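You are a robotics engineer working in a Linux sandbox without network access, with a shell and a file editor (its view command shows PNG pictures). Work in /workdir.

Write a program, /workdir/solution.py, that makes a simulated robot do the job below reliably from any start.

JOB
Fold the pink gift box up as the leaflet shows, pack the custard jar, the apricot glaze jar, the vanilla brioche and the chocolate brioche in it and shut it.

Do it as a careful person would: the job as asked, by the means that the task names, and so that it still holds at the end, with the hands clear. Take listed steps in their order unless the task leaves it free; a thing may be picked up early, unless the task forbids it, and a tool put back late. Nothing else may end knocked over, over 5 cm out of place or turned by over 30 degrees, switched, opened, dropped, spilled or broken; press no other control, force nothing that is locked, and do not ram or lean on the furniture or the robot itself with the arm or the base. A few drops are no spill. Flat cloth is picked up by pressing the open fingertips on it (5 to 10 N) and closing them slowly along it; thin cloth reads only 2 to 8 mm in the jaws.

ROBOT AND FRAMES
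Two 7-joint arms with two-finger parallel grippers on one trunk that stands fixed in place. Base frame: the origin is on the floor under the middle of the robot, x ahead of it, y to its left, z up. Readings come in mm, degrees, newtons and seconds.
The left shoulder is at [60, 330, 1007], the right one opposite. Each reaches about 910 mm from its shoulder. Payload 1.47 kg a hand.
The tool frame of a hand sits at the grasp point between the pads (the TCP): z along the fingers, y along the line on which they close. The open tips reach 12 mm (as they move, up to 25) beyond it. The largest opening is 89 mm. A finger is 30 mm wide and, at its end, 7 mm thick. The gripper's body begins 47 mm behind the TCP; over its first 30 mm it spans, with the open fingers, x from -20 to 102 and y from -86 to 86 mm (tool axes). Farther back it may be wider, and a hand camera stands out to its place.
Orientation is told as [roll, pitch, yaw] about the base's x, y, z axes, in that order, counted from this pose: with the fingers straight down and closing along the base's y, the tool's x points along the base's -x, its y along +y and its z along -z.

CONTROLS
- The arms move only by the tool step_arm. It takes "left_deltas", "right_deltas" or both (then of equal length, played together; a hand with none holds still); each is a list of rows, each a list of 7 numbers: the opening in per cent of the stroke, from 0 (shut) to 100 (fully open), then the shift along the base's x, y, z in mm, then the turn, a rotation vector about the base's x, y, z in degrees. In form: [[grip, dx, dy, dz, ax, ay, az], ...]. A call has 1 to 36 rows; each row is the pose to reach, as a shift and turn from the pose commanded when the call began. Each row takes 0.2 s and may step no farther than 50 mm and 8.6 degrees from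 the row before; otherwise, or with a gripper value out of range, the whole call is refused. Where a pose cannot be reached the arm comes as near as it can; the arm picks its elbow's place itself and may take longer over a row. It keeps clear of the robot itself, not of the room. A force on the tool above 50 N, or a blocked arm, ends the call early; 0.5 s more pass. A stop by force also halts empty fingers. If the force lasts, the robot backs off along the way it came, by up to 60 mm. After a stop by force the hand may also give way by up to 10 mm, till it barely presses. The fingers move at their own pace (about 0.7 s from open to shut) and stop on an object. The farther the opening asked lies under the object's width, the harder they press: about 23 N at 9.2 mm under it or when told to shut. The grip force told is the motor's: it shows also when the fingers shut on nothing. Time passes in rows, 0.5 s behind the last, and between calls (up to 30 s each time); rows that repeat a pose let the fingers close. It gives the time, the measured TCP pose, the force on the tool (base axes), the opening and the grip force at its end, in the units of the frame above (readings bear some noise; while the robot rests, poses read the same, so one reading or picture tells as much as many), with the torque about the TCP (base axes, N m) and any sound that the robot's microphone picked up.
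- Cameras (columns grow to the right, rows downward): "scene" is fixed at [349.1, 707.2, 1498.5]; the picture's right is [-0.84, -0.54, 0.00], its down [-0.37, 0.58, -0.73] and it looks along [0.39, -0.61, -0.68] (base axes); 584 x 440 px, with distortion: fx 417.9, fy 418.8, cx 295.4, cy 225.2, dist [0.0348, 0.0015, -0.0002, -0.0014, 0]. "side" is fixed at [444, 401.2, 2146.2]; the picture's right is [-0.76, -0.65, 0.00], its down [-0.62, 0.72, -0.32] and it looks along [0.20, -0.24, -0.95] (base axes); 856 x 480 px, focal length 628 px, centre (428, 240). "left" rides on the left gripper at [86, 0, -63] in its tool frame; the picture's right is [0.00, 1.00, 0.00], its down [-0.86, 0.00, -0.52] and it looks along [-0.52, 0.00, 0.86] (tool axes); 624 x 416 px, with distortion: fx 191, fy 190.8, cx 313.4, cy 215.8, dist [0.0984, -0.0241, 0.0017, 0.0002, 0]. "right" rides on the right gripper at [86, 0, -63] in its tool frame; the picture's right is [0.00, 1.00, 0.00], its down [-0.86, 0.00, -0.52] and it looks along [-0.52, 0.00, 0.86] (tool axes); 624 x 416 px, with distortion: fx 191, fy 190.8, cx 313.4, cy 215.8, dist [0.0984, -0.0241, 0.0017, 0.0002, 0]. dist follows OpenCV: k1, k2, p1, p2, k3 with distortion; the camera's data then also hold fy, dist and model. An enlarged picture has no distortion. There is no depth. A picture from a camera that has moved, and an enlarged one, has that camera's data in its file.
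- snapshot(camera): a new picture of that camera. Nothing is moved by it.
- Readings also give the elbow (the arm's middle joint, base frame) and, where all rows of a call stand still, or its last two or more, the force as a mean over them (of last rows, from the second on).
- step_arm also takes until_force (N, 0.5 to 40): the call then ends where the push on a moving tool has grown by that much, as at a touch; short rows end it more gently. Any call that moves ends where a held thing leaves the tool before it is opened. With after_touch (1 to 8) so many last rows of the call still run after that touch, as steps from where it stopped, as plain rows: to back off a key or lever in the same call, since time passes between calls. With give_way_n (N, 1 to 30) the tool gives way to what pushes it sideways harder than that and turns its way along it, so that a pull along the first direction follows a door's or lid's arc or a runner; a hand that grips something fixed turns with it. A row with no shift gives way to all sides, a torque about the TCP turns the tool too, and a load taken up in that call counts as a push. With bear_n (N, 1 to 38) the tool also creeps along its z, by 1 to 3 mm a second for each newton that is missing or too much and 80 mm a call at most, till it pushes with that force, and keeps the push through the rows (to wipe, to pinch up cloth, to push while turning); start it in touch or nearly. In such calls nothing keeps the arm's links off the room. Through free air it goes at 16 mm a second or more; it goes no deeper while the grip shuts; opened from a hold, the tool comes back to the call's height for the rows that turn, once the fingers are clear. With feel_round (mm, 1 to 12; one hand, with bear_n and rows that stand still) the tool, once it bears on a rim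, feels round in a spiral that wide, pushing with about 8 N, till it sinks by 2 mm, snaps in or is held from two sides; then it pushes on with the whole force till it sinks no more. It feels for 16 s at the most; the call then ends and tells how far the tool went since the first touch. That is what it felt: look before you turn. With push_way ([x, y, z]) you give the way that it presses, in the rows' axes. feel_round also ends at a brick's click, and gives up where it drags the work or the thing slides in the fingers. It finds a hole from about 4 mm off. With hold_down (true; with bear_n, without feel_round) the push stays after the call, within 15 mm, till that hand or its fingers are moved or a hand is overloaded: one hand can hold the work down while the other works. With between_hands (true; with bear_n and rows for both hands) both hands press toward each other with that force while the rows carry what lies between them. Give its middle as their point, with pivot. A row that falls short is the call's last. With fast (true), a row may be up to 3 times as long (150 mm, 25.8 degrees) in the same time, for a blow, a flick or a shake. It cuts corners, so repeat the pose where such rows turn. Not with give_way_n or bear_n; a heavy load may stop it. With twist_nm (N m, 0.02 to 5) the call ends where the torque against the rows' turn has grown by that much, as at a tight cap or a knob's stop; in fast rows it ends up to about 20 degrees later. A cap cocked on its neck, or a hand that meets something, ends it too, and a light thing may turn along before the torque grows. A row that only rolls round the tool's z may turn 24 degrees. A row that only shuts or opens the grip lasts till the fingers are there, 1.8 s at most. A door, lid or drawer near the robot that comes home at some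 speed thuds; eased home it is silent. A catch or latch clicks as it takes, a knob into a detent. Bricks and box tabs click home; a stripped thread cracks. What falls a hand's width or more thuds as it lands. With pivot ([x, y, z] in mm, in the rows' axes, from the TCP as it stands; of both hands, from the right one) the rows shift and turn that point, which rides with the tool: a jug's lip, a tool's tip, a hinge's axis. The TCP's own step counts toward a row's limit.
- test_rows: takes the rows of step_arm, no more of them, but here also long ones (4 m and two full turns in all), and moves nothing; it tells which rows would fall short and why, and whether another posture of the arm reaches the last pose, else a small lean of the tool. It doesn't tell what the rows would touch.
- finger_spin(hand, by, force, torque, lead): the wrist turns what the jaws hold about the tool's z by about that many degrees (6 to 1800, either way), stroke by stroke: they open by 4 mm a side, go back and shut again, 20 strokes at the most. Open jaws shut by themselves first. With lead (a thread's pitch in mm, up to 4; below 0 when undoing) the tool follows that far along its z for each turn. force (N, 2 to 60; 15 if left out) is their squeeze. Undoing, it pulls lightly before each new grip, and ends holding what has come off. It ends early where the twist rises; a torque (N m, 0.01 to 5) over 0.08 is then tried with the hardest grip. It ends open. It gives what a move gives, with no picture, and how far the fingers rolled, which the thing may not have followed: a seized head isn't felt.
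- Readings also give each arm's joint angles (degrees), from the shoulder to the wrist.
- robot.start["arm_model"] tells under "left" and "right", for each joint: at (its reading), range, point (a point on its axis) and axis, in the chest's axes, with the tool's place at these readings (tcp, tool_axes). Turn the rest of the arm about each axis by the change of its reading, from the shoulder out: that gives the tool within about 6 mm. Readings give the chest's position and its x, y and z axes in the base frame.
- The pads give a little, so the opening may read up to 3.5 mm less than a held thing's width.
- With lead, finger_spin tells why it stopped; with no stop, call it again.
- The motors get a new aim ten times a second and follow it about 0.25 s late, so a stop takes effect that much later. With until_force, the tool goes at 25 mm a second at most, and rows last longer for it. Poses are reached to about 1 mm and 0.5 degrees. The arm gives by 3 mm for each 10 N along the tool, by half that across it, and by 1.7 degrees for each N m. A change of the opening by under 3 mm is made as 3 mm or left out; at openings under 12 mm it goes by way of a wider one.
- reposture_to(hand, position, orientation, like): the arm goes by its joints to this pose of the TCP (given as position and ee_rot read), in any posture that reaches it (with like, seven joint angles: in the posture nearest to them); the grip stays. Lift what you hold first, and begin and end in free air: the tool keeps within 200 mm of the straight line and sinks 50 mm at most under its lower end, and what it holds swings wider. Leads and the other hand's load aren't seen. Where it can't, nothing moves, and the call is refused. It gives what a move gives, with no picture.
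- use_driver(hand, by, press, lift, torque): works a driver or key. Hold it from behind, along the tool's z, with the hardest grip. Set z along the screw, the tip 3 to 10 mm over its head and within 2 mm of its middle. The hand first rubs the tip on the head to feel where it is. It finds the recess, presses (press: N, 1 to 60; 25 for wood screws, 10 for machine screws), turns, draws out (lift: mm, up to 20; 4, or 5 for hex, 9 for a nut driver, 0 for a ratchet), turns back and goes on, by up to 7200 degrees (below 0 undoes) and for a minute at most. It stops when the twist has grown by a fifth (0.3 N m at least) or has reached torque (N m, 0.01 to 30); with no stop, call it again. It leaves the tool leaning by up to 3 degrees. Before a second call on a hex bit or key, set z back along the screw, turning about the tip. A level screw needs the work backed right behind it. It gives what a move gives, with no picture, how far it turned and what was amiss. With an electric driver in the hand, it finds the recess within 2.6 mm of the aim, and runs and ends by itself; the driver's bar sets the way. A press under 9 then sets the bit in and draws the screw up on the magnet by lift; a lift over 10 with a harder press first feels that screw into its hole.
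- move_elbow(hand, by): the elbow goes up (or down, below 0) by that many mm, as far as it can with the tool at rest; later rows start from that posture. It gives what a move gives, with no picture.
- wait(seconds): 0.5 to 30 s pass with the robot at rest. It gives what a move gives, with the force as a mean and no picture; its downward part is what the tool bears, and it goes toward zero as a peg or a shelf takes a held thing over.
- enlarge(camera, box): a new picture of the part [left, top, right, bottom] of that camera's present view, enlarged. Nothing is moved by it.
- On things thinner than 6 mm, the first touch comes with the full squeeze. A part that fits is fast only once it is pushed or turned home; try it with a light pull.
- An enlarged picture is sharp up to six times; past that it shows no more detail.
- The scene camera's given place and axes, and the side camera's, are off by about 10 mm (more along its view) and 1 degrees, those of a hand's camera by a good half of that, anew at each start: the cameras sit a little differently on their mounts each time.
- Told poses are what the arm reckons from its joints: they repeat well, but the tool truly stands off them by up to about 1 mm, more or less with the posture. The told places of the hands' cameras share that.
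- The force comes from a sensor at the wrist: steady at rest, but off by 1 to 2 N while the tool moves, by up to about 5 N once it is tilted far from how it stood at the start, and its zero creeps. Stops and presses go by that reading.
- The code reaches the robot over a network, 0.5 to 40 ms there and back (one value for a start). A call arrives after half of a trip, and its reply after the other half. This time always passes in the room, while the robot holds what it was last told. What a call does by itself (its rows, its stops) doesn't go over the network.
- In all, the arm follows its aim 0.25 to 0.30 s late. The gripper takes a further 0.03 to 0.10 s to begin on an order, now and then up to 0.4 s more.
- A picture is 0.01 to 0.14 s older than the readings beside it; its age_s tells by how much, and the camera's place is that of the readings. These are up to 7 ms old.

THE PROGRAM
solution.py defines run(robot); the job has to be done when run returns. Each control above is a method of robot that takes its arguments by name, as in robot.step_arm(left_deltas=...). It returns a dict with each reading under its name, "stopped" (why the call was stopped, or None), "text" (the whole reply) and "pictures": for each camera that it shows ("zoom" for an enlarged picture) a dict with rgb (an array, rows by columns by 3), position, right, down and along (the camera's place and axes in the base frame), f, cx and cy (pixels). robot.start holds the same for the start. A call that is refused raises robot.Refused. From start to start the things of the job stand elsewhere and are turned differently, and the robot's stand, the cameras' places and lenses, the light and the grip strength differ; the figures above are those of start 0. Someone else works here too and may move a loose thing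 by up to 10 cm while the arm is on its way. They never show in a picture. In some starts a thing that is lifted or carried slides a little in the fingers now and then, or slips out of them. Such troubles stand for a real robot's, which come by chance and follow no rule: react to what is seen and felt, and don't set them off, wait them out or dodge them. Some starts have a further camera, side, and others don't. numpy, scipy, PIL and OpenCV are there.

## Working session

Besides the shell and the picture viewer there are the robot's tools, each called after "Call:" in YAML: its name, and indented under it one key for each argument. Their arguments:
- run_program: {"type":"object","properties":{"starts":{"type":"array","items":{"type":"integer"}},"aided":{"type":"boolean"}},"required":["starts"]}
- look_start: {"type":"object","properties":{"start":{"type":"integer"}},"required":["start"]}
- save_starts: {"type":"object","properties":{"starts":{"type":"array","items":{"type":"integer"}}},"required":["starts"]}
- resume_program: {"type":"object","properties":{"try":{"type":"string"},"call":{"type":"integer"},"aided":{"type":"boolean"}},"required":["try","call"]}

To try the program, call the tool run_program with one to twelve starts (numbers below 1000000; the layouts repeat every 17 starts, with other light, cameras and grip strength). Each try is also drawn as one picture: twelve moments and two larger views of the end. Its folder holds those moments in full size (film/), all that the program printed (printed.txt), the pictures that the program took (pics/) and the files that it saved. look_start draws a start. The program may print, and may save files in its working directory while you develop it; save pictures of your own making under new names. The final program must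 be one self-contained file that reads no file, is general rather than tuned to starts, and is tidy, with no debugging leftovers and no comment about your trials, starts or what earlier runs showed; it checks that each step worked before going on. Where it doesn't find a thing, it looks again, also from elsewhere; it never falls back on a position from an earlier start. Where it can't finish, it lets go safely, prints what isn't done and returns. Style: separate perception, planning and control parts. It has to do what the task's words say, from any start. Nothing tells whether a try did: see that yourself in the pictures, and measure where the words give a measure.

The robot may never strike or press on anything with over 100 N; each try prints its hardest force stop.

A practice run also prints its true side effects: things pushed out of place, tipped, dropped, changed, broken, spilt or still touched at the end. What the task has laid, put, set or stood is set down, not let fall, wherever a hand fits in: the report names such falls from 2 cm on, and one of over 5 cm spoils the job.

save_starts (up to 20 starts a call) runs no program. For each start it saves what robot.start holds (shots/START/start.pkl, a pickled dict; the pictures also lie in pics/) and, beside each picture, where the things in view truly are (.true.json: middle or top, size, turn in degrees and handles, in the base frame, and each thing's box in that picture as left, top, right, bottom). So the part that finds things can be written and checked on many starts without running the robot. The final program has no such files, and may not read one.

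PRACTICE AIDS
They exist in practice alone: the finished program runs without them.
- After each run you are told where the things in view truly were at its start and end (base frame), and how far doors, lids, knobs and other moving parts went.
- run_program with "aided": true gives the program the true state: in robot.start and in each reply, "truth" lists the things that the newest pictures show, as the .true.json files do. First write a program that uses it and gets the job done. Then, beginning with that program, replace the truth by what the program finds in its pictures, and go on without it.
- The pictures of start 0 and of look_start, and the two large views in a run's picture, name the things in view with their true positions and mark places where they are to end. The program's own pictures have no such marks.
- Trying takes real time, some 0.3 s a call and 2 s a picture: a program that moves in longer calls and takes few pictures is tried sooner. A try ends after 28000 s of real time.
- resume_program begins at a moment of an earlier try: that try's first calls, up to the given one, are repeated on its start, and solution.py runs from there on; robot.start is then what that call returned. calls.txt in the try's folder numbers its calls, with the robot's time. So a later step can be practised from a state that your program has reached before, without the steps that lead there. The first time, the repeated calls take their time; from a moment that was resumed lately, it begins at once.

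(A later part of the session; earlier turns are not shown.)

```bash
cd /workdir; cat parts/3_things.py parts/4_planning.py
```

```text
# ======================================================================================
# Perception: the table's edge, the board and what stands on it
# ======================================================================================

BOARD_SIDE, BOARD_HEIGHT = 180.0, 12.0
ITEM_HEIGHT = 44.0


def find_table_edge(views, box):
    """A frame on the table's front edge, its x across the table, where the grey top gives way to the floor."""
    xs, ys = np.arange(box["x"] - 400, box["x"] + 40), np.arange(box["y"] - 520, box["y"] + 440, 8.0)
    spots = []
    for view in views:
        warmth, seen = view.from_above(view.warmth, xs, ys, box["z"])
        seen &= view.from_above(view.pink, xs, ys, box["z"])[0] < PINK / 2
        warmth = cv2.blur(warmth, (1, 5))
        floor, top = warmth[:-24], warmth[24:]
        clear = cv2.erode(seen.astype(np.uint8), np.ones((33, 1)))[12:-12] > 0
        half = (floor + top) / 2
        passes = (warmth[12:-12] > half) & (warmth[13:-11] <= half)
        overlooked = (xs[12:-12] < view.p[0] - 5)[:, None]
        i, j = np.nonzero(clear & passes & overlooked & (floor - top > 0.03) & (floor < 0.16))
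        spots += [(xs[a + 12] + 0.5, ys[b] - box["y"]) for a, b in zip(i, j)]
    if len(spots) < 20:
        return None
    x, y = np.array(spots).T
    trials = [(slope, np.histogram(x - slope * y, np.arange(xs[0] - 200, xs[-1] + 200, 2.0)))
              for slope in np.linspace(-0.3, 0.3, 121)]
    slope, (counts, bins) = max(trials, key=lambda t: np.convolve(t[1][0], [1, 2, 1], "same").max())
    near = abs(x - slope * y - bins[np.convolve(counts, [1, 2, 1], "same").argmax()] - 1) < 4
    if near.sum() < 20:
        return None
    slope, offset = np.polyfit(y[near], x[near], 1)
    return Frame(offset - slope * box["y"], 0, box["z"], -np.degrees(np.arctan(slope)))


def find_board(views, table):
    """The corners of the wooden board, or None."""
    cell = 3.0
    xs, ys = np.arange(table.o[0] - 30, 1100, cell), np.arange(-800, 800, cell)
    wood = seen_by = 0
    for view in views:
        warmth, seen = view.from_above(view.warmth, xs, ys, table.o[2] + BOARD_HEIGHT)
        wood = wood + (seen & (warmth > 0.16) & (view.from_above(view.pink, xs, ys, table.o[2])[0] < PINK))
        seen_by = seen_by + seen
    mask = cv2.morphologyEx((wood > 0.55 * np.maximum(seen_by, 1)).astype(np.uint8), cv2.MORPH_CLOSE, np.ones((7, 7)))
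    best = (0.35, None)
    for contour in cv2.findContours(mask, cv2.RETR_EXTERNAL, cv2.CHAIN_APPROX_SIMPLE)[0]:
        rect = cv2.minAreaRect(contour)
        misfit = max(abs(side * cell / BOARD_SIDE - 1) for side in rect[1])
        if misfit < best[0]:
            best = (misfit, cv2.boxPoints(rect)[:, ::-1] * cell + (xs[0], ys[0]))
    return best[1]


def ramp(values, nought, one):
    return np.clip((values - nought) / (one - nought), 0, 1)


def colours(view):
    """For each colour of the items, how far each pixel has it (0 to 1), judged against the grey table."""
    log = np.log(view.smooth + 4)
    tone = np.stack([log[..., 0] - log[..., 1], log[..., 1] - log[..., 2], log[..., 1]], axis=-1)
    grey = (abs(tone[..., 0]) < 0.12) & (abs(tone[..., 1]) < 0.2) & (view.hidden < 0.1) & (view.light > 100)
    red, yellow, light = np.moveaxis(tone - (np.median(tone[grey], axis=0) if grey.any() else 0), -1, 0)
    rich, orange = ramp(yellow, 0.44, 0.58), ramp(red, 0.27, 0.33)
    return {"white": ramp(light, 0.12, 0.36) * ramp(abs(red), 0.16, 0.1) * ramp(abs(yellow), 0.3, 0.16),
            "gold": rich * (1 - orange), "crust": rich * orange, "cocoa": ramp(yellow, 0.52, 0.36) * ramp(light, 0.3, 0.1)}


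class Item:
    """A thing to pack.  Its marks are (colour, height, ring that has the colour, ring that has not)."""

    def __init__(self, name, width, squeeze, tilt, slot, marks):
        self.name, self.width, self.squeeze, self.tilt, self.slot, self.marks = name, width, squeeze, tilt, slot, marks

    def holds(self, opening):
        """Whether jaws that were told to squeeze and read this opening have the item between them."""
        return max(self.squeeze + 1, self.width - 10) < opening < self.width + 3


def jar(name, lid, v):
    return Item(name, 45, 30, 40, (33, v), [(lid, 44, (0, 21.5), (23.5, 30))])


def brioche(name, topping, v):
    return Item(name, 54, 45, 25, (-22, v), [("crust", 23, (15, 25.5), (28, 34)), (topping, 41, (0, 8), (13, 18))])


ITEMS = [jar("custard jar", "white", 40), jar("apricot glaze jar", "gold", -40),
         brioche("vanilla brioche", "gold", 40), brioche("chocolate brioche", "cocoa", -40)]


def find_item(views, item, near, reach, floor):
    """The foot of the item, standing upright at the height floor within reach of near, or None."""
    cell, half, scores = 1.5, 24, []
    xs, ys = (np.arange(c - reach - half * cell, c + reach + (half + 0.5) * cell, cell) for c in near[:2])
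    radius = cell * np.hypot(*np.mgrid[-half:half + 1, -half:half + 1])
    for colour, height, *rings in item.marks:
        laid = [view.from_above(colours(view)[colour], xs, ys, floor + height) for view in views]
        votes = sum((value - 0.5) * seen for value, seen in laid) / np.maximum(sum(seen for _, seen in laid), 1)
        inside, outside = ((radius >= low) & (radius <= high) for low, high in rings)
        shape = inside / inside.sum() - outside / outside.sum()
        scores.append(cv2.matchTemplate(votes.astype(np.float32), shape.astype(np.float32), cv2.TM_CCORR))
    score = np.prod(np.maximum(scores, 0), axis=0) ** (1 / len(scores))
    i, j = np.unravel_index(score.argmax(), score.shape)
    return vec(xs[i + half], ys[j + half], floor) if score[i, j] > 0.5 else None


# ======================================================================================
# Planning: the shape of a hand, and its poses in the box's frame
# ======================================================================================

def hand_balls(pose):
    """Balls (x, y, z, radius) that cover a hand and its wrist."""
    half, tip = pose.w / 2, tip_length(pose.w)
    balls = [(0, 0, -68, 24), (-41, 0, -93, 24), (0, 0, -145, 46), (0, 0, -195, 46), (0, 0, -247, 52),
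             (90, 0, -71, 28), (58, 0, -96, 14)]
    for k in (1, -1):
        balls += [(0, k * (half + 4), tip - 10, 14), (0, k * (half + 6), tip - 32, 17),
                  (0, k * (half + 19), tip - 56, 19), (0, k * 30, -68, 24), (0, k * 21, -105, 33)]
    balls = np.array(balls, float)
    return np.column_stack([balls[:, :3] @ pose.R.T + pose.p, balls[:, 3]])


def hand(tip, z, x, opening=0.0):
    """The pose that has the middle between the fingertips at tip."""
    R = axes(z, x)
    return Pose(np.asarray(tip, float) - R[:, 2] * tip_length(opening), R, opening)


def nearest_spot(points, direction):
    """Of a fingertip's corners, where it first meets a surface when moved along direction."""
    ahead = points @ direction
    weight = np.exp((ahead - ahead.max()) / 3)
    spot = weight @ points / weight.sum()
    return spot + direction * (ahead.max() - spot @ direction)


SHUT_TIPS = np.array([(kx * x, ky * y, z) for x, y, z in ((12, 6, 0), (16, 6, -4), (8, 11, -5))
                      for kx in (1, -1) for ky in (1, -1)], float)


def against(point, direction, z, x):
    """The pose in which the shut fingertips touch a surface at point, pushing along direction."""
    return hand(np.asarray(point, float) - nearest_spot(SHUT_TIPS @ axes(z, x).T, unit(direction)), z, x)


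def from_side(s, tilt, ahead=0.0):
    """Tool z and x for leaning in from side s and a little toward the lid, the camera toward the lid."""
    z = lean(-s * (90 - ahead), tilt)
    return z, s * np.cross(UP, z)


def camera_ahead(azimuth, distance, height=280, tilt=40):
    """A hand that looks at the box along azimuth, leaning that way with its camera on top."""
    way = vec(cos(azimuth), sin(azimuth), 0)
    return Pose(height * UP - distance * way, axes(lean(azimuth, tilt), way), 80)


def camera_behind(azimuth, distance, height=290, tilt=8):
    """A hand that looks at the box along azimuth, past its own open fingers."""
    way = vec(cos(azimuth), sin(azimuth), 0)
    return Pose(height * UP - distance * way, axes(lean(azimuth, tilt), -way), 88)


def camera_beside(azimuth, distance, spin):
    """A hand that has the box to one side in its picture."""
    pose = camera_ahead(azimuth, distance, 270, 28)
    return pose.turned(pose.R[:, 2], spin, pose.p)


LOOK = {LEFT: camera_behind(-60, 140), RIGHT: camera_ahead(55, 170)}
SURVEY = [{LEFT: camera_ahead(-60, 180), RIGHT: camera_beside(55, 150, 85)},
          {LEFT: camera_beside(-70, 150, -85), RIGHT: camera_beside(55, 190, -85)},
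          {LEFT: camera_behind(-60, 160), RIGHT: camera_ahead(55, 190)}]


def drag_pose(s, frame, z):
    """In the base frame: shut fingertips on the flat side panel of a blank that lies at frame.

    Near its own shoulder the left arm is stiffer, so it presses less deep there, and leans outward.
    """
    tip = frame.point((5, 205 if s == LEFT else -130, z))
    tilt, stiffer = lookup([(380, -15, 2.5), (560, 15, 0)], tip[0]) if s == LEFT else (30, 0)
    azimuth = 0 if s == LEFT else 45
    return against(tip + stiffer * UP, -UP, lean(azimuth, tilt), (cos(azimuth), sin(azimuth), 0))


def probe_pose(z):
    return hand((0, 40, z), -UP, (1, 0, 0))


def seesaw_pose(edge, angle, above=0.0):
    """Shut fingertips on the front panel where it overhangs the table's edge (at u = edge)."""
    lever = edge + 116
    tip = (edge - lever * cos(angle) - CARD * sin(angle) - 6, -35, CARD * cos(angle) - lever * sin(angle) + above)
    return hand(tip, -UP, (0, 1, 0))


def hold_from_front(z):
    """Shut fingertips on the bottom, low enough for the lid to swing over them."""
    return hand((-28, -5, z + 4.7), lean(25, 52), (-sin(25), cos(25), 0))


def hold_from_left(u, z):
    return against((u, 88, z), -UP, lean(-80, 48), (1, 0, 0))


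# angle of the back wall, elevation and azimuth of the hand, v and radius of its fingertips
BACK_PUSH = [(20, 22, -8, 112, 135), (40, 22, 0, 116, 133), (60, 22, 10, 120, 133), (90, 30, 18, 120, 135),
             (105, 50, 38, 116, 135), (118, 70, 60, 85, 110), (128, 82, 80, 65, 62), (140, 90, 80, 60, 58)]


def back_push(angle, swing=0.0):
    """Fingertips under the left wing at first, the wrist swung toward the robot, and on the back wall at last."""
    elevation, azimuth, v, radius = lookup(BACK_PUSH, angle)
    azimuth -= swing * np.interp(angle, [70, 105], [1, 0])
    along, normal = vec(cos(angle), 0, sin(angle)), vec(-sin(angle), 0, cos(angle))
    back = vec(cos(elevation) * sin(azimuth), cos(elevation) * cos(azimuth), sin(elevation))
    return against(vec(64, v, MID) + along * radius - normal * MID, normal, -back, (0, -1, 1))


def front_push(angle):
    """Fingertips under the front panel, steep and from the right to keep the wrist off the robot's own stand."""
    along, normal = vec(-cos(angle), 0, sin(angle)), vec(sin(angle), 0, cos(angle))
    tilt, azimuth, radius = lookup([(0, 44, 50, 60), (60, 44, 55, 56), (100, 36, 55, 55)], angle)
    z = lean(azimuth, tilt)
    return against(vec(-64, 25, MID) + along * radius - normal * MID, normal, z, np.cross(z, (0, 1, 0)))


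def front_pinch(s, angle, opening=0.0, height=38):
    """The jaws of hand s round the front wall, which stands at angle, the camera to the left."""
    up = vec(-cos(angle), 0, sin(angle))
    return hand(vec(-64, 45 * s, MID) + up * height, -up * cos(35) - (0, s * sin(35), 0), (0, 1, 0)).opened(opening)


def ear_push(s, end, wall, angle):
    """Fingertips behind the ear on side s of the back (end 1) or front (-1) wall, which rests at wall.

    The back wall, which no hand holds, gives way up to about upright while its ear is pushed toward the front.
    """
    ahead = 15
    if end > 0:
        wall, ahead = lookup([(-5, wall, 0), (15, 91, 0), (45, 91, 7), (85, 91, 7), (110, 86, 2), (140, wall, 0)], angle)
    inward, side = vec(-end * sin(wall), 0, cos(wall)), vec(0, s, 0)
    along, normal = side * cos(angle) + inward * sin(angle), inward * cos(angle) - side * sin(angle)
    hinge = vec(end * (64 + 32 * cos(wall)), 100 * s, MID + 32 * sin(wall))
    return against(hinge + 42 * along - MID * normal, normal, *from_side(s, 59, ahead))


def ear_press(u, z, opening, roll=0.0):
    """Open jaws that reach in from the left, the narrow side of a finger on the top of each ear."""
    R = axes(lean(-90, 87), UP + vec(sin(roll), 0, 0))
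    return hand(vec(u, 102, z) + R @ (16, 0, 16), R[:, 2], R[:, 0], opening)


def squaring_path(back, front):
    """One finger draws the flatter wall up to the other, then both draw their walls a little too far."""
    flatter, way = min(back, front, 81), 1 if back < front else -1
    reach, height = 64 + 66 * cos(flatter) - 29 * sin(flatter), MID + 66 * sin(flatter) + 29 * cos(flatter)
    first = [ear_press(way * (reach - 44) * t, 69.5 + (height - 71.5) * t, 88, 3 * way) for t in np.linspace(1, 0, 4)]
    return first + [ear_press(0, 67.5 - 6 * t, 88 - 31 * t) for t in np.linspace(0, 1, 8)]


def wall_pinch(u, z, opening=0.0):
    """The left hand's jaws round the finished left wall."""
    return hand((u, 99.5, z), lean(0, 8), (-1, 0, 0)).opened(opening)


def ears_pinch(z, opening=0.0):
    """The right hand's jaws round both right ears, leaning far enough to leave room for the left hand."""
    return hand((14, -100, z), lean(0, 48), (1, 0, 0)).opened(opening)


FINGER_END = np.array([(k * x, y, z) for x, y, z in ((12, 0, -1), (16, 0, -4), (12, -6, 0), (16, -6, -4), (8, -11, -5))
                       for k in (1, -1)], float)


def flap_pose(s, point, normal, tilt, opening, forward):
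    """The inner fingertip on the side flap at point (outward of its hinge, height); normal faces the finger.

    To keep its camera off the lid the right hand leans forward.  The left one works nearer the front instead,
    as its wrist would meet the other arm.
    """
    u, forward = (-27, 13) if s == LEFT else (-5, forward)
    back = vec(-sin(forward), s * cos(forward) * sin(tilt), cos(forward) * cos(tilt))
    across, R = vec(0, s * cos(tilt), -sin(tilt)), axes(-back, (1, 0, 0))
    spot = nearest_spot(FINGER_END @ np.array([R[:, 0], across, R[:, 2]]), -vec(0, s * normal[0], normal[1]))
    tip = vec(u, s * (103 + point[0]), point[1]) - spot * (0, 1, 1) + across * opening / 2
    return hand(tip, -back, (1, 0, 0), opening)


def flap_lift(s, angle):
    normal = vec(sin(angle), -cos(angle))
    point = np.interp(angle, [10, 90], [127, 120]) * vec(cos(angle), sin(angle)) + MID * normal + (0, MID)
    return flap_pose(s, point, normal, np.interp(angle, [10, 50], [53, 62]), 0, np.interp(angle, [10, 80], [10, 35]))


# angle of the inner wall, tilt and opening of the hand, radius of the inner fingertip and its lift
FLAP_ROLL = [(0, 62, 0, 45, 0), (15, 62, 35, 45, 0), (30, 60, 58, 45, 0), (60, 42, 60, 45, 0), (90, 20, 55, 45, 0),
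             (120, 0, 50, 47, 0), (145, -12, 43, 49, 0), (160, -12, 32.5, 51, 0), (170, -12, 25, 51, 3),
             (180, -12, 17, 51, 6)]


def flap_roll(s, angle):
    """One finger rolls the inner wall over the ears while the other keeps the outer wall upright."""
    tilt, opening, radius, lift = lookup(FLAP_ROLL, angle)
    normal = vec(cos(angle), sin(angle))
    point = vec(-7 * sin(angle / 2) - radius * sin(angle), 73 + 7 * cos(angle / 2) + radius * cos(angle) + lift)
    return flap_pose(s, point + MID * normal, normal, tilt, opening, np.interp(angle, [110, 160], [35, 28]))


def flap_rock(s, angle):
    """The jaws shut on the rolled wall.  Rocked outward they lift its tabs over the bottom, inward into the slots."""
    return flap_roll(s, 180).opened(0).turned((s, 0, 0), angle, vec(0, 104.5 * s, 73)).shifted(-angle / 2 * UP)


def seat_pose(s, z):
    return against((0, 97.5 * s, z), -UP, lean(0, 35), (1, 0, 0))


def grasp_pose(foot, azimuth, tilt, opening):
    """The pads on either side of an item that stands at foot."""
    R = axes(lean(azimuth, tilt), (cos(azimuth), sin(azimuth), 0))
    return Pose(np.asarray(foot, float) + 27 * UP - R[:, 2] * (tip_length(50) - 10), R, opening)


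def lid_frame(panel, lid, angle=0.0):
    """Rotation and shift of the lid, or of a flap of it folded by angle, on the finished box."""
    return panel_frames({"back": 89.5, panel: angle, "lid": lid})[panel]


def panel_pinch(frame, spot, back, camera, opening):
    R, t = frame
    return hand(R @ vec(*spot, MID) + t, -R @ vec(*back, 0), R @ vec(*camera, 0)).opened(opening)


def tuck_pinch(lid, angle, opening=0.0):
    """The right hand's jaws round the tuck flap's right corner."""
    return panel_pinch(lid_frame("tuck", lid, angle), (294, -58), (cos(50), -sin(50)), (-sin(50), -cos(50)), opening)


def wing_turn(box, angle, opening=0.0):
    """The left hand's jaws round the left wing of the unfinished box."""
    frame = panel_frames({**box.values, ("wing", LEFT): angle})["wing", LEFT]
    return panel_pinch(frame, (212, 132), (sin(74), cos(74)), (-cos(74), sin(74)), opening)


def wing_pinch(s, lid, angle, opening=0.0):
    return panel_pinch(lid_frame(("wing", s), lid, angle), (212, 134 * s), (sin(58), s * cos(58)),
                       (cos(58), -s * sin(58)), opening)


PAD_END = np.array([(k * x, y, z) for x, y, z in ((12, 0, -1), (16, 0, -4), (12, 6, 0), (16, 6, -4))
                    for k in (1, -1)], float)


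def lid_corner(s, lid, opening=50, gap=0.0, out=0.0):
    """One finger gap behind the lid, the other on the wing, which it folds in as out goes to nought."""
    R, t = lid_frame("lid", lid)
    follow = lid_frame("lid", -8 + 0.4 * (lid + 8))[0]
    tool = axes(-follow @ vec(cos(25), s * sin(25), 0), follow @ vec(-sin(25), s * cos(25), -1))
    pad = (PAD_END + (0, opening / 2, 0)) * (1, -np.sign(tool[1, 1] * s), 1) @ tool.T
    spot = R @ vec(134 + np.interp(lid, [0, 55], [104, 84]), s * (56.5 + out), -gap) + t
    return hand(spot - pad[np.argmax(pad @ R[:, 2])], tool[:, 2], tool[:, 0], opening)


def tuck_push(lid, angle, radius):
    R, t = lid_frame("tuck", lid, angle)
    z = lean(40, 58)
    return against(R @ vec(258 + radius, -30, 0) + t, R[:, 2], z, np.cross(z, (0, 1, 0)))


def lid_lean(lid):
    """The right hand's shut fingertips on the inside of the open lid."""
    R, t = lid_frame("lid", lid)
    z = lean(25, 65)
    return against(R @ vec(234, -30, CARD) + t, -R[:, 2], z, np.cross(z, UP))


LID_HINGE = vec(64.6, 0, 71.5)


def lid_spot(lid, radius):
    return LID_HINGE + radius * vec(-sin(lid), 0, cos(lid))


def lid_press(lid):
    """The left hand's shut fingertips on the outside of the lid."""
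    normal = vec(cos(lid), 0, sin(lid))
    return against(lid_spot(lid, 104) + (0, 12, 0) + MID * normal, -normal, *from_side(LEFT, 30, -10))


def lid_follower(pose):
    """For fingertips that bear on the half-shut lid in this pose: the lid's angle, and their pose at any other."""
    u, _, z = pose.p - lid_press(50).p + lid_spot(50, 104) - LID_HINGE
    lid, radius = np.degrees(np.arctan2(-u, z)), np.hypot(u, z)
    return lid, lambda angle: pose.shifted(lid_spot(angle, radius) - lid_spot(lid, radius))


# ======================================================================================
# Planning: where to work, and in which posture of the arm
# ======================================================================================

def board_gap(board, points):
    """How far each point lies outside the board, seen from above."""
    outline = board.astype(np.float32)
    return np.array([-cv2.pointPolygonTest(outline, (float(p[0]), float(p[1])), True) for p in points])


def clear_of_board(board, box, poses=(), margin=12):
    """Whether the box's low parts, and hands in these poses, keep off the board and the things on it."""
    top = box["z"] + BOARD_HEIGHT + ITEM_HEIGHT + 8
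    points = outline_points(box.frames(), box.frame.o + 1000 * UP)[0]
    balls = np.vstack([np.column_stack([points[::2], np.full(len(points[::2]), margin)])]
                      + [hand_balls(box.frame.pose(q)) - (0, 0, 0, 8) for q in poses])
    balls = balls[balls[:, 2] - balls[:, 3] < top]
    return (board_gap(board, balls) > balls[:, 3]).all()


def working_spot(table, board, box, inward, ahead=(0, 0), poses=(), margin=12):
    """A place square to the table's edge, as near the right arm as the board allows.

    It lies inward of the edge and at least this far ahead of the robot (in the middle, on the left).
    """
    for y in np.arange(120, 450, 5.0):
        x = max(inward, np.interp(y, [130, 340], ahead) - table.o[0])
        spot = Frame(*table.point((x, y, 0)), table.yaw)
        if all(clear_of_board(board, box.at(Frame(*(spot.o + (0, more, 0)), spot.yaw)), poses, margin)
               for more in (0, 40, 80)):
            return spot
    raise Trouble("there is no room beside the board")


def slide_path(board, box, goal):
    """Frames along which the box can slide to goal without meeting the board."""
    start, end = (vec(f.o[0], f.o[1], f.yaw) for f in (box.frame, goal))
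    end[2] = start[2] + wrap(end[2] - start[2])
    for detour in (0, 30, 60, 90, 130):
        places = [start + t * (end - start) + (0, detour * np.sin(np.pi * t) ** 0.5, 0) for t in np.linspace(0.1, 1, 10)]
        path = [Frame(x, y, box["z"], yaw) for x, y, yaw in places]
        if all(clear_of_board(board, box.at(f), margin=6) for f in path[1:]):
            break
    return path


def grasp_azimuth(item, foot, shoulder, obstacles):
    """From where to take the item: as near the arm's own direction as these points leave room for."""
    plain = np.degrees(np.arctan2(*(foot - shoulder)[1::-1]))

    def cost(turn):
        pose = grasp_pose(foot, plain + turn, item.tilt, item.width + 22)
        balls = np.vstack([hand_balls(pose.shifted(up * UP)) for up in (0, 35, 70)])
        gaps = np.linalg.norm(balls[:, None, :3] - obstacles, axis=2) - balls[:, 3:]
        cramped = max(320 - np.linalg.norm(pose.backed(247).p - shoulder), 0)
        return abs(turn - 4) / 12 + max(6 - gaps.min(), 0) + cramped / 10

    return plain + min(range(-80, 81, 10), key=cost)


def item_points(item, foot):
    turn = np.arange(0, 360, 20)
    rim = np.column_stack([cos(turn), sin(turn), 0 * turn]) * item.width / 2
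    return np.vstack([foot + rim + z * UP for z in (15, 38)])


def box_points(box, step=12):
    """Points spread over all panels."""
    points = []
    for name, (R, t) in box.frames().items():
        outline = np.array(PANELS[name][3], np.float32)
        spans = (sweep(low, high, step) for low, high in zip(outline.min(axis=0), outline.max(axis=0)))
        points += [R @ vec(*p, MID) + t for p in itertools.product(*spans) if cv2.pointPolygonTest(outline, p, False) >= 0]
    return np.array(points)


class Arm:
    """The kinematics of one arm, from the robot's own model."""

    def __init__(self, model, chest, turn):
        self.at, self.range = np.array(model["at"], float), np.array(model["range"], float)
        self.points = np.array(model["point"]) @ turn.T + chest
        self.axes = np.array(model["axis"]) @ turn.T
        self.tcp, self.tool = turn @ model["tcp"] + chest, turn @ np.array(model["tool_axes"]).T
        self.shoulder = self.points[0]

    def span(self, pose):
        """How far the wrist is from the shoulder."""
        return np.linalg.norm(pose.backed(247).p - self.shoulder)

    def forward(self, joints):
        R, t, points, directions = np.eye(3), np.zeros(3), [], []
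        for point, axis, angle in zip(self.points, self.axes, joints - self.at):
            points.append(R @ point + t)
            directions.append(R @ axis)
            turn = rot(axis, angle)
            R, t = R @ turn, R @ (point - turn @ point) + t
        return R @ self.tcp + t, R @ self.tool, np.array(points), np.array(directions)

    def solve(self, pose, joints):
        """Joint angles for the pose, near these and with the same third one, or None."""
        joints, free = np.array(joints, float), np.arange(7) != 2
        for _ in range(40):
            p, R, points, directions = self.forward(joints)
            miss = np.r_[pose.p - p, 200 * np.radians(to_rotvec(pose.R @ R.T))]
            if np.linalg.norm(miss) < 1:
                joints = wrap(joints)
                return joints if (abs(joints - self.range.mean(axis=1)) < np.ptp(self.range, axis=1) / 2 - 3).all() else None
            slope = np.vstack([np.cross(directions, p - points).T, 200 * directions.T]) * free
            step = np.degrees(slope.T @ np.linalg.solve(slope @ slope.T + 100 * np.eye(6), miss))
            joints += step * min(1, 25 / abs(step).max())
        return None

    def postures(self, pose):
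        """Postures that reach the pose, the plainest first: elbow up, wrist unturned."""
        reach = pose.backed(247).p - self.shoulder
        azimuth, found = np.degrees(np.arctan2(reach[1], reach[0])), []
        for swivel in (0, 30, -30, 60, -60):
            some = [self.solve(pose, (azimuth - swivel, 10, swivel, 100, roll, bend, 0))
                    for roll, bend in ((0, 70), (0, -40), (100, 50), (-100, 50))]
            for joints in sorted((j for j in some if j is not None), key=lambda j: abs(j[4])):
                if all(abs(joints - other).max() > 10 for other in found):
                    found.append(joints)
                    yield joints
```

```bash
cd /workdir; cat parts/5_control.py parts/7_run.py parts/dev.py build.sh
```

```text
# ======================================================================================
# Control: moving the arms and reading them
# ======================================================================================

STROKE = 88.9


class OutOfReach(Trouble):
    """An arm cannot take a pose."""


class Slipped(Trouble):
    """What the hand carried has left it."""


def trouble_of(reply):
    if not reply["stopped"]:
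        return OutOfReach("a pose is out of reach")
    return Slipped("a thing slipped") if "left the tool" in reply["stopped"] else Trouble(reply["stopped"])


class Rig:
    """The two arms and their cameras."""

    def __init__(self, robot):
        self.robot = robot
        self.readings = robot.start
        chest, turn = np.array(robot.start["chest position"]), np.array(robot.start["chest axes"]).T
        self.arm = {s: Arm(robot.start["arm_model"][NAME[s]], chest, turn) for s in SIDES}
        self.sent = {s: self.measured(s) for s in SIDES}
        self.aim = dict(self.sent)
        self.mounts = {camera: np.zeros(6) for camera in MOUNT_DOUBT}
        self.clicks = 0

    # ---- readings

    def note(self, reply):
        self.readings = reply
        self.clicks += sum(line.count("click") for line in reply["text"].split("\n") if "heard" in line)
        return reply

    def measured(self, s):
        turn = Rotation.from_euler("xyz", self.readings[NAME[s] + "_ee_rot"], degrees=True).as_matrix()
        return Pose(self.readings[NAME[s] + "_position"], turn @ TOOL_DOWN, self.readings[NAME[s] + "_opening"])

    def force(self, s):
        return np.array(self.readings[NAME[s] + "_wrist_force"], float)

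    def grips(self, s):
        """Whether something keeps the jaws from closing as far as they were told to."""
        return self.measured(s).w > self.sent[s].w + 1.5

    def arm_balls(self, s):
        """Balls that cover an arm between its shoulder and its wrist."""
        pose, elbow = self.measured(s), np.array(self.readings[NAME[s] + "_elbow"], float)
        wrist = pose.backed(247).p
        chain = np.vstack([np.linspace(self.arm[s].shoulder, elbow, 6), np.linspace(elbow, wrist, 8)])
        return np.column_stack([chain, np.full(len(chain), 85.0)])

    def view(self, camera, picture):
        view = View(camera, picture, self.mounts[camera])
        for s in SIDES:
            if NAME[s] != camera:
                view.hide_balls(self.arm_balls(s))
                view.hide_balls(hand_balls(self.measured(s)) + (0, 0, 0, 8))
        return view

    def snapshot(self, camera):
        return self.view(camera, self.robot.snapshot(camera=camera)["pictures"][camera])

    def close_up(self, view, points):
        """A new, enlarged picture of these points by the camera of view, which has not moved."""
        pixels = view.project(points)
        low, high = np.maximum(pixels.min(axis=0) - 12, 0), np.minimum(pixels.max(axis=0) + 12, view.size)
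        if (high - low).min() < 24:
            return view
        reply = self.robot.enlarge(camera=view.camera, box=[int(x) for x in (*low, *high)])
        return self.view(view.camera, reply["pictures"]["zoom"])

    # ---- paths

    def swing_spin(self, s, pose):
        """The tool's lean and its spin, counted so that the camera never passes the arm's own shoulder."""
        z = pose.R[:, 2]
        axis = np.cross(-UP, z)
        swing = axis / max(np.linalg.norm(axis), 1e-9) * np.degrees(np.arctan2(np.linalg.norm(axis), -z[2]))
        rest = from_rotvec(-swing) @ pose.R @ TOOL_DOWN
        spin = np.degrees(np.arctan2(rest[1, 0], rest[0, 0]))
        reach = pose.backed(150).p - self.arm[s].shoulder
        azimuth = np.degrees(np.arctan2(reach[1], reach[0]))
        return vec(swing[0], swing[1], azimuth + s * ((s * (spin - azimuth)) % 360))

    def rows(self, starts, paths, mm, deg):
        """The hands' paths in step with each other, cut into rows of at most mm and deg."""
        rows, last = [], dict(starts)
        for i in range(max(len(path) for path in paths.values())):
            goal = {s: path[min(i, len(path) - 1)] for s, path in paths.items()}
            turn = {s: (self.swing_spin(s, last[s]), self.swing_spin(s, goal[s])) for s in paths}
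            count = max(max(np.linalg.norm(goal[s].p - last[s].p) / mm,
                            1.1 * np.linalg.norm(turn[s][1] - turn[s][0]) / deg) for s in paths)
            count = max(1, int(np.ceil(count - 1e-6)))
            for t in np.arange(1, count + 1) / count:
                row = {}
                for s in paths:
                    a, b, spin = turn[s][0] + t * (turn[s][1] - turn[s][0])
                    R = from_rotvec((a, b, 0)) @ rot(UP, spin) @ TOOL_DOWN
                    tip = (1 - t) * last[s].backed(-20).p + t * goal[s].backed(-20).p
                    row[s] = Pose(tip, R, goal[s].w).backed(20)
                rows.append(row)
            last = goal
        return rows

    def deltas(self, rows):
        """The rows as the robot takes them: from the last commanded pose, turns counted on past a half."""
        arguments = {}
        for s in rows[0]:
            lines, turn = [], np.zeros(3)
            for row in rows:
                short = to_rotvec(row[s].R @ self.sent[s].R.T)
                long = short * (1 - 360 / max(np.linalg.norm(short), 1e-6))
                turn = short if np.linalg.norm(short - turn) <= np.linalg.norm(long - turn) else long
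                grip = np.clip(100 * row[s].w / STROKE, 0, 100)
                lines.append([float(x) for x in (grip, *(row[s].p - self.sent[s].p), *turn)])
            arguments[NAME[s] + "_deltas"] = lines
        return arguments

    def one_call(self, rows):
        """How many of the rows fit into one call."""
        for i, row in enumerate(rows[:36]):
            if any(np.linalg.norm(to_rotvec(row[s].R @ self.sent[s].R.T)) > 160 for s in row):
                return max(i, 1)
        return min(len(rows), 36)

    def resume_from_measured(self):
        self.sent = {s: self.measured(s).opened(self.sent[s].w) for s in SIDES}

    # ---- moves

    def go(self, paths, frame=None, mm=40, deg=8, carrying=False):
        """Move the hands along their paths ({side: pose or poses}, in frame if one is given)."""
        paths = {s: path if isinstance(path, list) else [path] for s, path in paths.items()}
        paths = {s: [frame.pose(q) if frame else q for q in path] for s, path in paths.items()}
        rows, hitches = self.rows(self.sent, paths, mm, deg), 0
        while rows:
            count = self.one_call(rows)
            reply = self.note(self.robot.step_arm(**self.deltas(rows[:count])))
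            self.sent.update(rows[count - 1])
            stopped = reply["stopped"] or ""
            if not stopped and "out of reach" not in reply["text"]:
                self.aim.update(rows[count - 1])
                rows = rows[count:]
                continue
            done = re.search(r"row (\d+)", stopped or reply["text"])
            done, hitches = min(int(done.group(1)) if done else count, count), hitches + 1
            self.sent.update(rows[done - 1])
            if stopped:
                self.resume_from_measured()
                goes_on = "left the tool" in stopped and not carrying
            elif self.fell_short_by_little(reply["text"]):
                goes_on = True
                if done == len(rows):
                    return self.aim.update(rows[-1])
            else:
                goes_on, done = hitches < 4 and self.raise_elbows(reply["text"]), done - 1
            if not goes_on or hitches > 8:
                self.aim = dict(self.sent)
                raise trouble_of(reply)
            rest = rows[min(done, len(rows) - 1):]
            rows = self.rows(self.sent, {s: [row.get(s, self.aim[s]) for row in rest] for s in SIDES}, mm + 1, deg + 0.5)

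    def fell_short_by_little(self, text):
        """Note where the hands that fell short have stayed, and tell whether that is near enough."""
        little = True
        for s in SIDES:
            miss = re.search(NAME[s] + r" hand out of reach.*?short by ([\d.]+) mm and ([\d.]+) deg", text)
            if miss:
                mm, deg = map(float, miss.groups())
                self.sent[s] = Pose((self.sent[s] if mm < 2 else self.measured(s)).p, self.measured(s).R, self.sent[s].w)
                little &= mm <= 3 and deg <= 6
        return little

    def raise_elbows(self, text):
        """Raise the elbow of each arm that fell short, and tell whether one has moved."""
        before = np.r_[self.joints(LEFT), self.joints(RIGHT)]
        for s in SIDES:
            if NAME[s] + " hand out of reach" in text:
                with contextlib.suppress(self.robot.Refused):
                    self.note(self.robot.move_elbow(hand=NAME[s], by=250))
        return abs(np.r_[self.joints(LEFT), self.joints(RIGHT)] - before).max() > 3

    def shift(self, s, by, mm=40):
        self.go({s: self.aim[s].shifted(by)}, mm=mm)

    def grip(self, openings):
        self.go({s: [self.aim[s].opened(w)] * 4 for s, w in openings.items()})

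    def feel(self, s, by, force):
        """Move straight on until the push has grown by force.  Gives how far it went, or None if it met nothing."""
        start, way = self.sent[s], unit(by)
        rows = self.rows(self.sent, {s: [start.shifted(by)]}, max(2.0, np.linalg.norm(by) / 35), 8)
        reply = self.note(self.robot.step_arm(**self.deltas(rows), until_force=force))
        stopped = reply["stopped"]
        gone = (self.measured(s).p - start.p) @ way
        self.aim[s] = self.sent[s] = start.shifted(way * gone if stopped else by)
        if stopped and "as much as was asked" not in stopped:
            self.resume_from_measured()
            self.aim = dict(self.sent)
            raise trouble_of(reply)
        return gone if stopped else None

    def wait(self, seconds):
        self.note(self.robot.wait(seconds=seconds))

    # ---- postures

    def joints(self, s):
        return np.array(self.readings[NAME[s] + "_joint angles"], float)

    def reposture(self, s, pose, joints):
        angles = Rotation.from_matrix(pose.R @ TOOL_DOWN).as_euler("xyz", degrees=True)
        try:
            reply = self.note(self.robot.reposture_to(hand=NAME[s], position=pose.p.tolist(),
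                                                      orientation=angles.tolist(), like=joints.tolist()))
        except self.robot.Refused:
            return False
        self.aim[s] = self.sent[s] = Pose(pose.p, pose.R, self.sent[s].w)
        if reply["stopped"]:
            self.resume_from_measured()
        return not reply["stopped"]

    def reaches(self, s, path):
        """Whether the arm can follow this path from where it is."""
        path = path[::len(path) // 20 + 1] + path[-1:]
        rows = self.rows(self.sent, {s: path}, 400, 50)
        return "fall short" not in self.robot.test_rows(**self.deltas(rows[:36]))["text"]

    def fly(self, poses, frame=None):
        """Bring the hands through free air to these poses, and the arms into their plain postures."""
        poses = {s: frame.pose(q) if frame else q for s, q in poses.items()}
        with contextlib.suppress(OutOfReach):
            self.go(poses, mm=45)
        for s, pose in poses.items():
            for joints in itertools.islice(self.arm[s].postures(pose), 3):
                there = np.linalg.norm(self.sent[s].p - pose.p) < 1
                if there and abs(joints - self.joints(s)).max() < 25 or self.reposture(s, pose, joints):
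                    break

    def prepare(self, s, path, frame):
        """Go to the path's first pose, in free air, and take a posture from which the rest is in reach."""
        first, *rest = [frame.pose(q) for q in path]
        with contextlib.suppress(OutOfReach):
            self.go({s: first}, mm=45)
            if self.reaches(s, rest):
                return
        for joints in self.arm[s].postures(first):
            if self.reposture(s, first, joints) and self.reaches(s, rest):
                self.go({s: first})
                return
        raise OutOfReach(f"the {NAME[s]} arm cannot follow its path")


def carry_out(job, purpose, step, review):
    """Try a step a few times, letting go and looking anew in between.  Tells whether it has worked."""
    for attempt in range(4):
        try:
            if attempt:
                review()
            step()
            return True
        except (Trouble, job.rig.robot.Refused) as trouble:
            print(f"Trouble in {purpose}: {trouble}")
            job.let_go()
    return False


def run(robot):
    job = Job(robot)
    steps = job.steps()
    while steps and carry_out(job, *steps[0]):
        steps.pop(0)
    with contextlib.suppress(Trouble, robot.Refused):
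        job.rig.fly(PARK)
    print("Not done: " + ", ".join(step[0] for step in steps) if steps else "The box is folded, packed and shut.")


# ---------------------------------------------------------------- development wrapper
import pickle, traceback, sys, os
TN={"front wall":"front","back wall":"back","lid":"lid","tuck flap":"tuck"}
for _s in SIDES:
    for a,b in (("front ear","front ear"),("back ear","back ear"),("lid wing","wing"),("outer wall","outer"),("wall top","top"),("inner wall","inner")): TN[f"{NAME[_s]} {a}"]=(b,_s)
def short(k): return k if isinstance(k,str) else NAME[k[1]][0].upper()+"".join(w[0] for w in k[0].split())
FILM=None; RETRY=False; JOB=[]
class Spy:
    def __init__(s,robot): s.r=robot; s.start=robot.start; s.Refused=robot.Refused; s.truth={}; s.when={}; s.n=0; s.k=0; s.moved=0; s.see(robot.start)
    def see(s,r):
        for t in r.get("truth") or []:
            n=t["name"].replace("pink gift box","").strip() or "box"; n=TN.get(n,n); s.truth[n]=t; s.when[n]=s.n
    def __getattr__(s,name):
        def call(**k):
            try: r=getattr(s.r,name)(**k)
            except s.Refused as e: print("   refused",name,str(e)[:90]); s.n+=1; raise
            s.n+=1
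            if name in("step_arm","reposture_to","wait"): s.moved=s.n
            if name=="move_elbow": print("   elbow",k["hand"],np.round(r[k["hand"]+"_joint angles"]))
            s.see(r)
            ex=[l for l in r["text"].split("\n") if ("heard" in l or "stopped in" in l or "out of reach" in l or "fall short" in l) and "as much as was" not in l]
            if FILM and name in("step_arm","reposture_to") and FILM[0]<=s.k<FILM[1]:
                fr=[f for f in traceback.extract_stack() if f.name not in("call","go","shift","grip","feel","note","fly","prepare","reposture")][-1]
                px=JOB[0].scene.project(JOB[0].box.frame.point(FILM[2])); h=FILM[3]*JOB[0].scene.focal[0]/JOB[0].scene.depth(JOB[0].box.frame.point(FILM[2]))
                s.see(s.r.enlarge(camera="scene",box=[int(max(px[0]-h,0)),int(max(px[1]-h*.75,0)),int(px[0]+h),int(px[1]+h*.75)]))
                if not all(n in s.fresh() for n in FILM[4]): s.see(s.r.snapshot(camera="side" if "side" in s.start["pictures"] else "left"))
                print(f"   f{s.k} {name[:4]} L{fr.lineno}"," ".join(f"{short(n)}={s.truth[n]['now']:.0f}" if n!="box" else "box%d,%d,%d"%(*s.truth[n]['centre'][:2],s.truth[n]['yaw']+90) for n in FILM[4] if n in s.fresh()),*[np.round(r[h+"_wrist_force"]).astype(int) for h in("left","right")],*[round(r[h+"_opening"]) for h in("left","right")],*[round(r[h+"_position"][2],1) for h in("left","right")],*[np.round(r[h+"_joint angles"]).astype(int) for h in FILM[5:]])
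            if name in("step_arm","wait") and max(np.linalg.norm(r[h+"_wrist_force"]) for h in("left","right"))>27: print(f"   F #{s.r._n} L{[f.lineno for f in traceback.extract_stack() if f.name not in('call','go','shift','grip','feel','wait')][-1]}",*[np.round(r[h+"_wrist_force"]).astype(int) for h in("left","right")])
            s.k+=name in("step_arm","reposture_to")
            if ex: print(f"   #{s.r._n} {name[:4]}",re.sub(r"the commanded pose.*|\(1 is at the shoulder\)|row \d+, ","", " | ".join(ex))[:170])
            return r
        return call
    def fresh(s): return [k for k in s.truth if s.when[k]>=s.moved]
def tell(job,tag,folds=()):
    sp=job.rig.robot; b=job.box; o=f"{tag} #{sp.r._n} box {b['x']:.1f},{b['y']:.1f},{b['yaw']:.1f} ag%.2f/%d"%agreement(job.views,b)
    if "box" in sp.fresh():
        t=sp.truth["box"]; o+=f" err({b['x']-t['centre'][0]:.1f},{b['y']-t['centre'][1]:.1f},{wrap(b['yaw']-90-t['yaw']):.1f})"+(f" TILT{t['tilt']}" if t.get('tilt',0)>1 else "")
    for k in PANELS:
        t=sp.truth[k]["now"] if k in sp.fresh() and "now" in sp.truth[k] else None
        if k in folds: o+=f" {short(k)}={b[k]:.0f}"+(f"/{t:.0f}" if t is not None else "")
        elif t is not None and abs(t-b[k])>2.5: o+=f" ({short(k)}={b[k]:.0f}/{t:.0f})"
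    print(o)
def spy_on(job):
    g=job.glance
    def glance(folds=None):
        try: g(folds)
        finally: tell(job,"  see",folds or ())
    job.glance=glance
def peek(job,tag,*names):
    sp=job.rig.robot
    for cam in ("side","left","right","scene"):
        if all(n in sp.fresh() for n in names): break
        try: sp.snapshot(camera=cam)
        except Exception: pass
    print(f"  peek {tag} #{sp.r._n}"," ".join(f"{short(n)}={sp.truth[n]['now']:.1f}" for n in names if n in sp.fresh()),*[np.round(job.rig.force(s),1) for s in SIDES],[round(job.rig.measured(s).w,1) for s in SIDES])
def run(robot):
    job=Job(Spy(robot)); JOB.append(job); spy_on(job); steps=job.steps(); first=0
    if RESUME:
        d=pickle.loads(RESUME); first=d.pop("i"); job.rig.mounts=d.pop("mounts")
        job.box=Box(d.pop("box")); job.table=Frame(*d.pop("table")); pk=d.pop('pk',{}); job.packed={i:pk[i.name] for i in ITEMS if i.name in pk}; job.__dict__.update(d); job.scene=job.rig.snapshot("scene")
    lg=job.let_go
    def let_go():
        print("   TROUBLE at call",robot._n,"lines",[f.lineno for f in traceback.extract_tb(sys.exc_info()[2])][1:4])
        if not RETRY: raise KeyboardInterrupt
        lg()
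    job.let_go=let_go
    for i,(name,step,review) in list(enumerate(steps))[first:LAST]:
        try:
            if not carry_out(job,name,step,review): return
        except KeyboardInterrupt: return
        if i==0: tell(job,"survey"); print("   z %.1f edge %.1f yaw %.1f"%(job.box["z"],job.table.o[0],job.table.yaw),np.round(job.board.mean(0)),[(c[0],np.round(m,1).tolist()) for c,m in job.rig.mounts.items()])
        pickle.dump(dict(i=i+1,mounts=job.rig.mounts,box=job.box.values,table=(*job.table.o,job.table.yaw),board=job.board,pk={i.name:f for i,f in job.packed.items()}),open(f"state{i+1}.pkl","wb"))
        print(f"== {i+1} done: {name} resume {robot._n-1} t={job.rig.readings['time']:.0f}")
#!/bin/bash
# build.sh LAST [state.pkl]  -> development build ; build.sh final
cd /workdir
if [ "$1" = final ]; then cat parts/[1-7]_*.py > solution.py; else
cat parts/[1-7]_*.py parts/dev.py > solution.py
python3 -c "import sys; print('LAST=$1'); print('RESUME=',repr(open('$2','rb').read()) if '$2' else None)" >> solution.py
[ -f /tmp/patch.py ] && cat /tmp/patch.py >> solution.py
fi
python3 -m py_compile solution.py && wc -l solution.py
```

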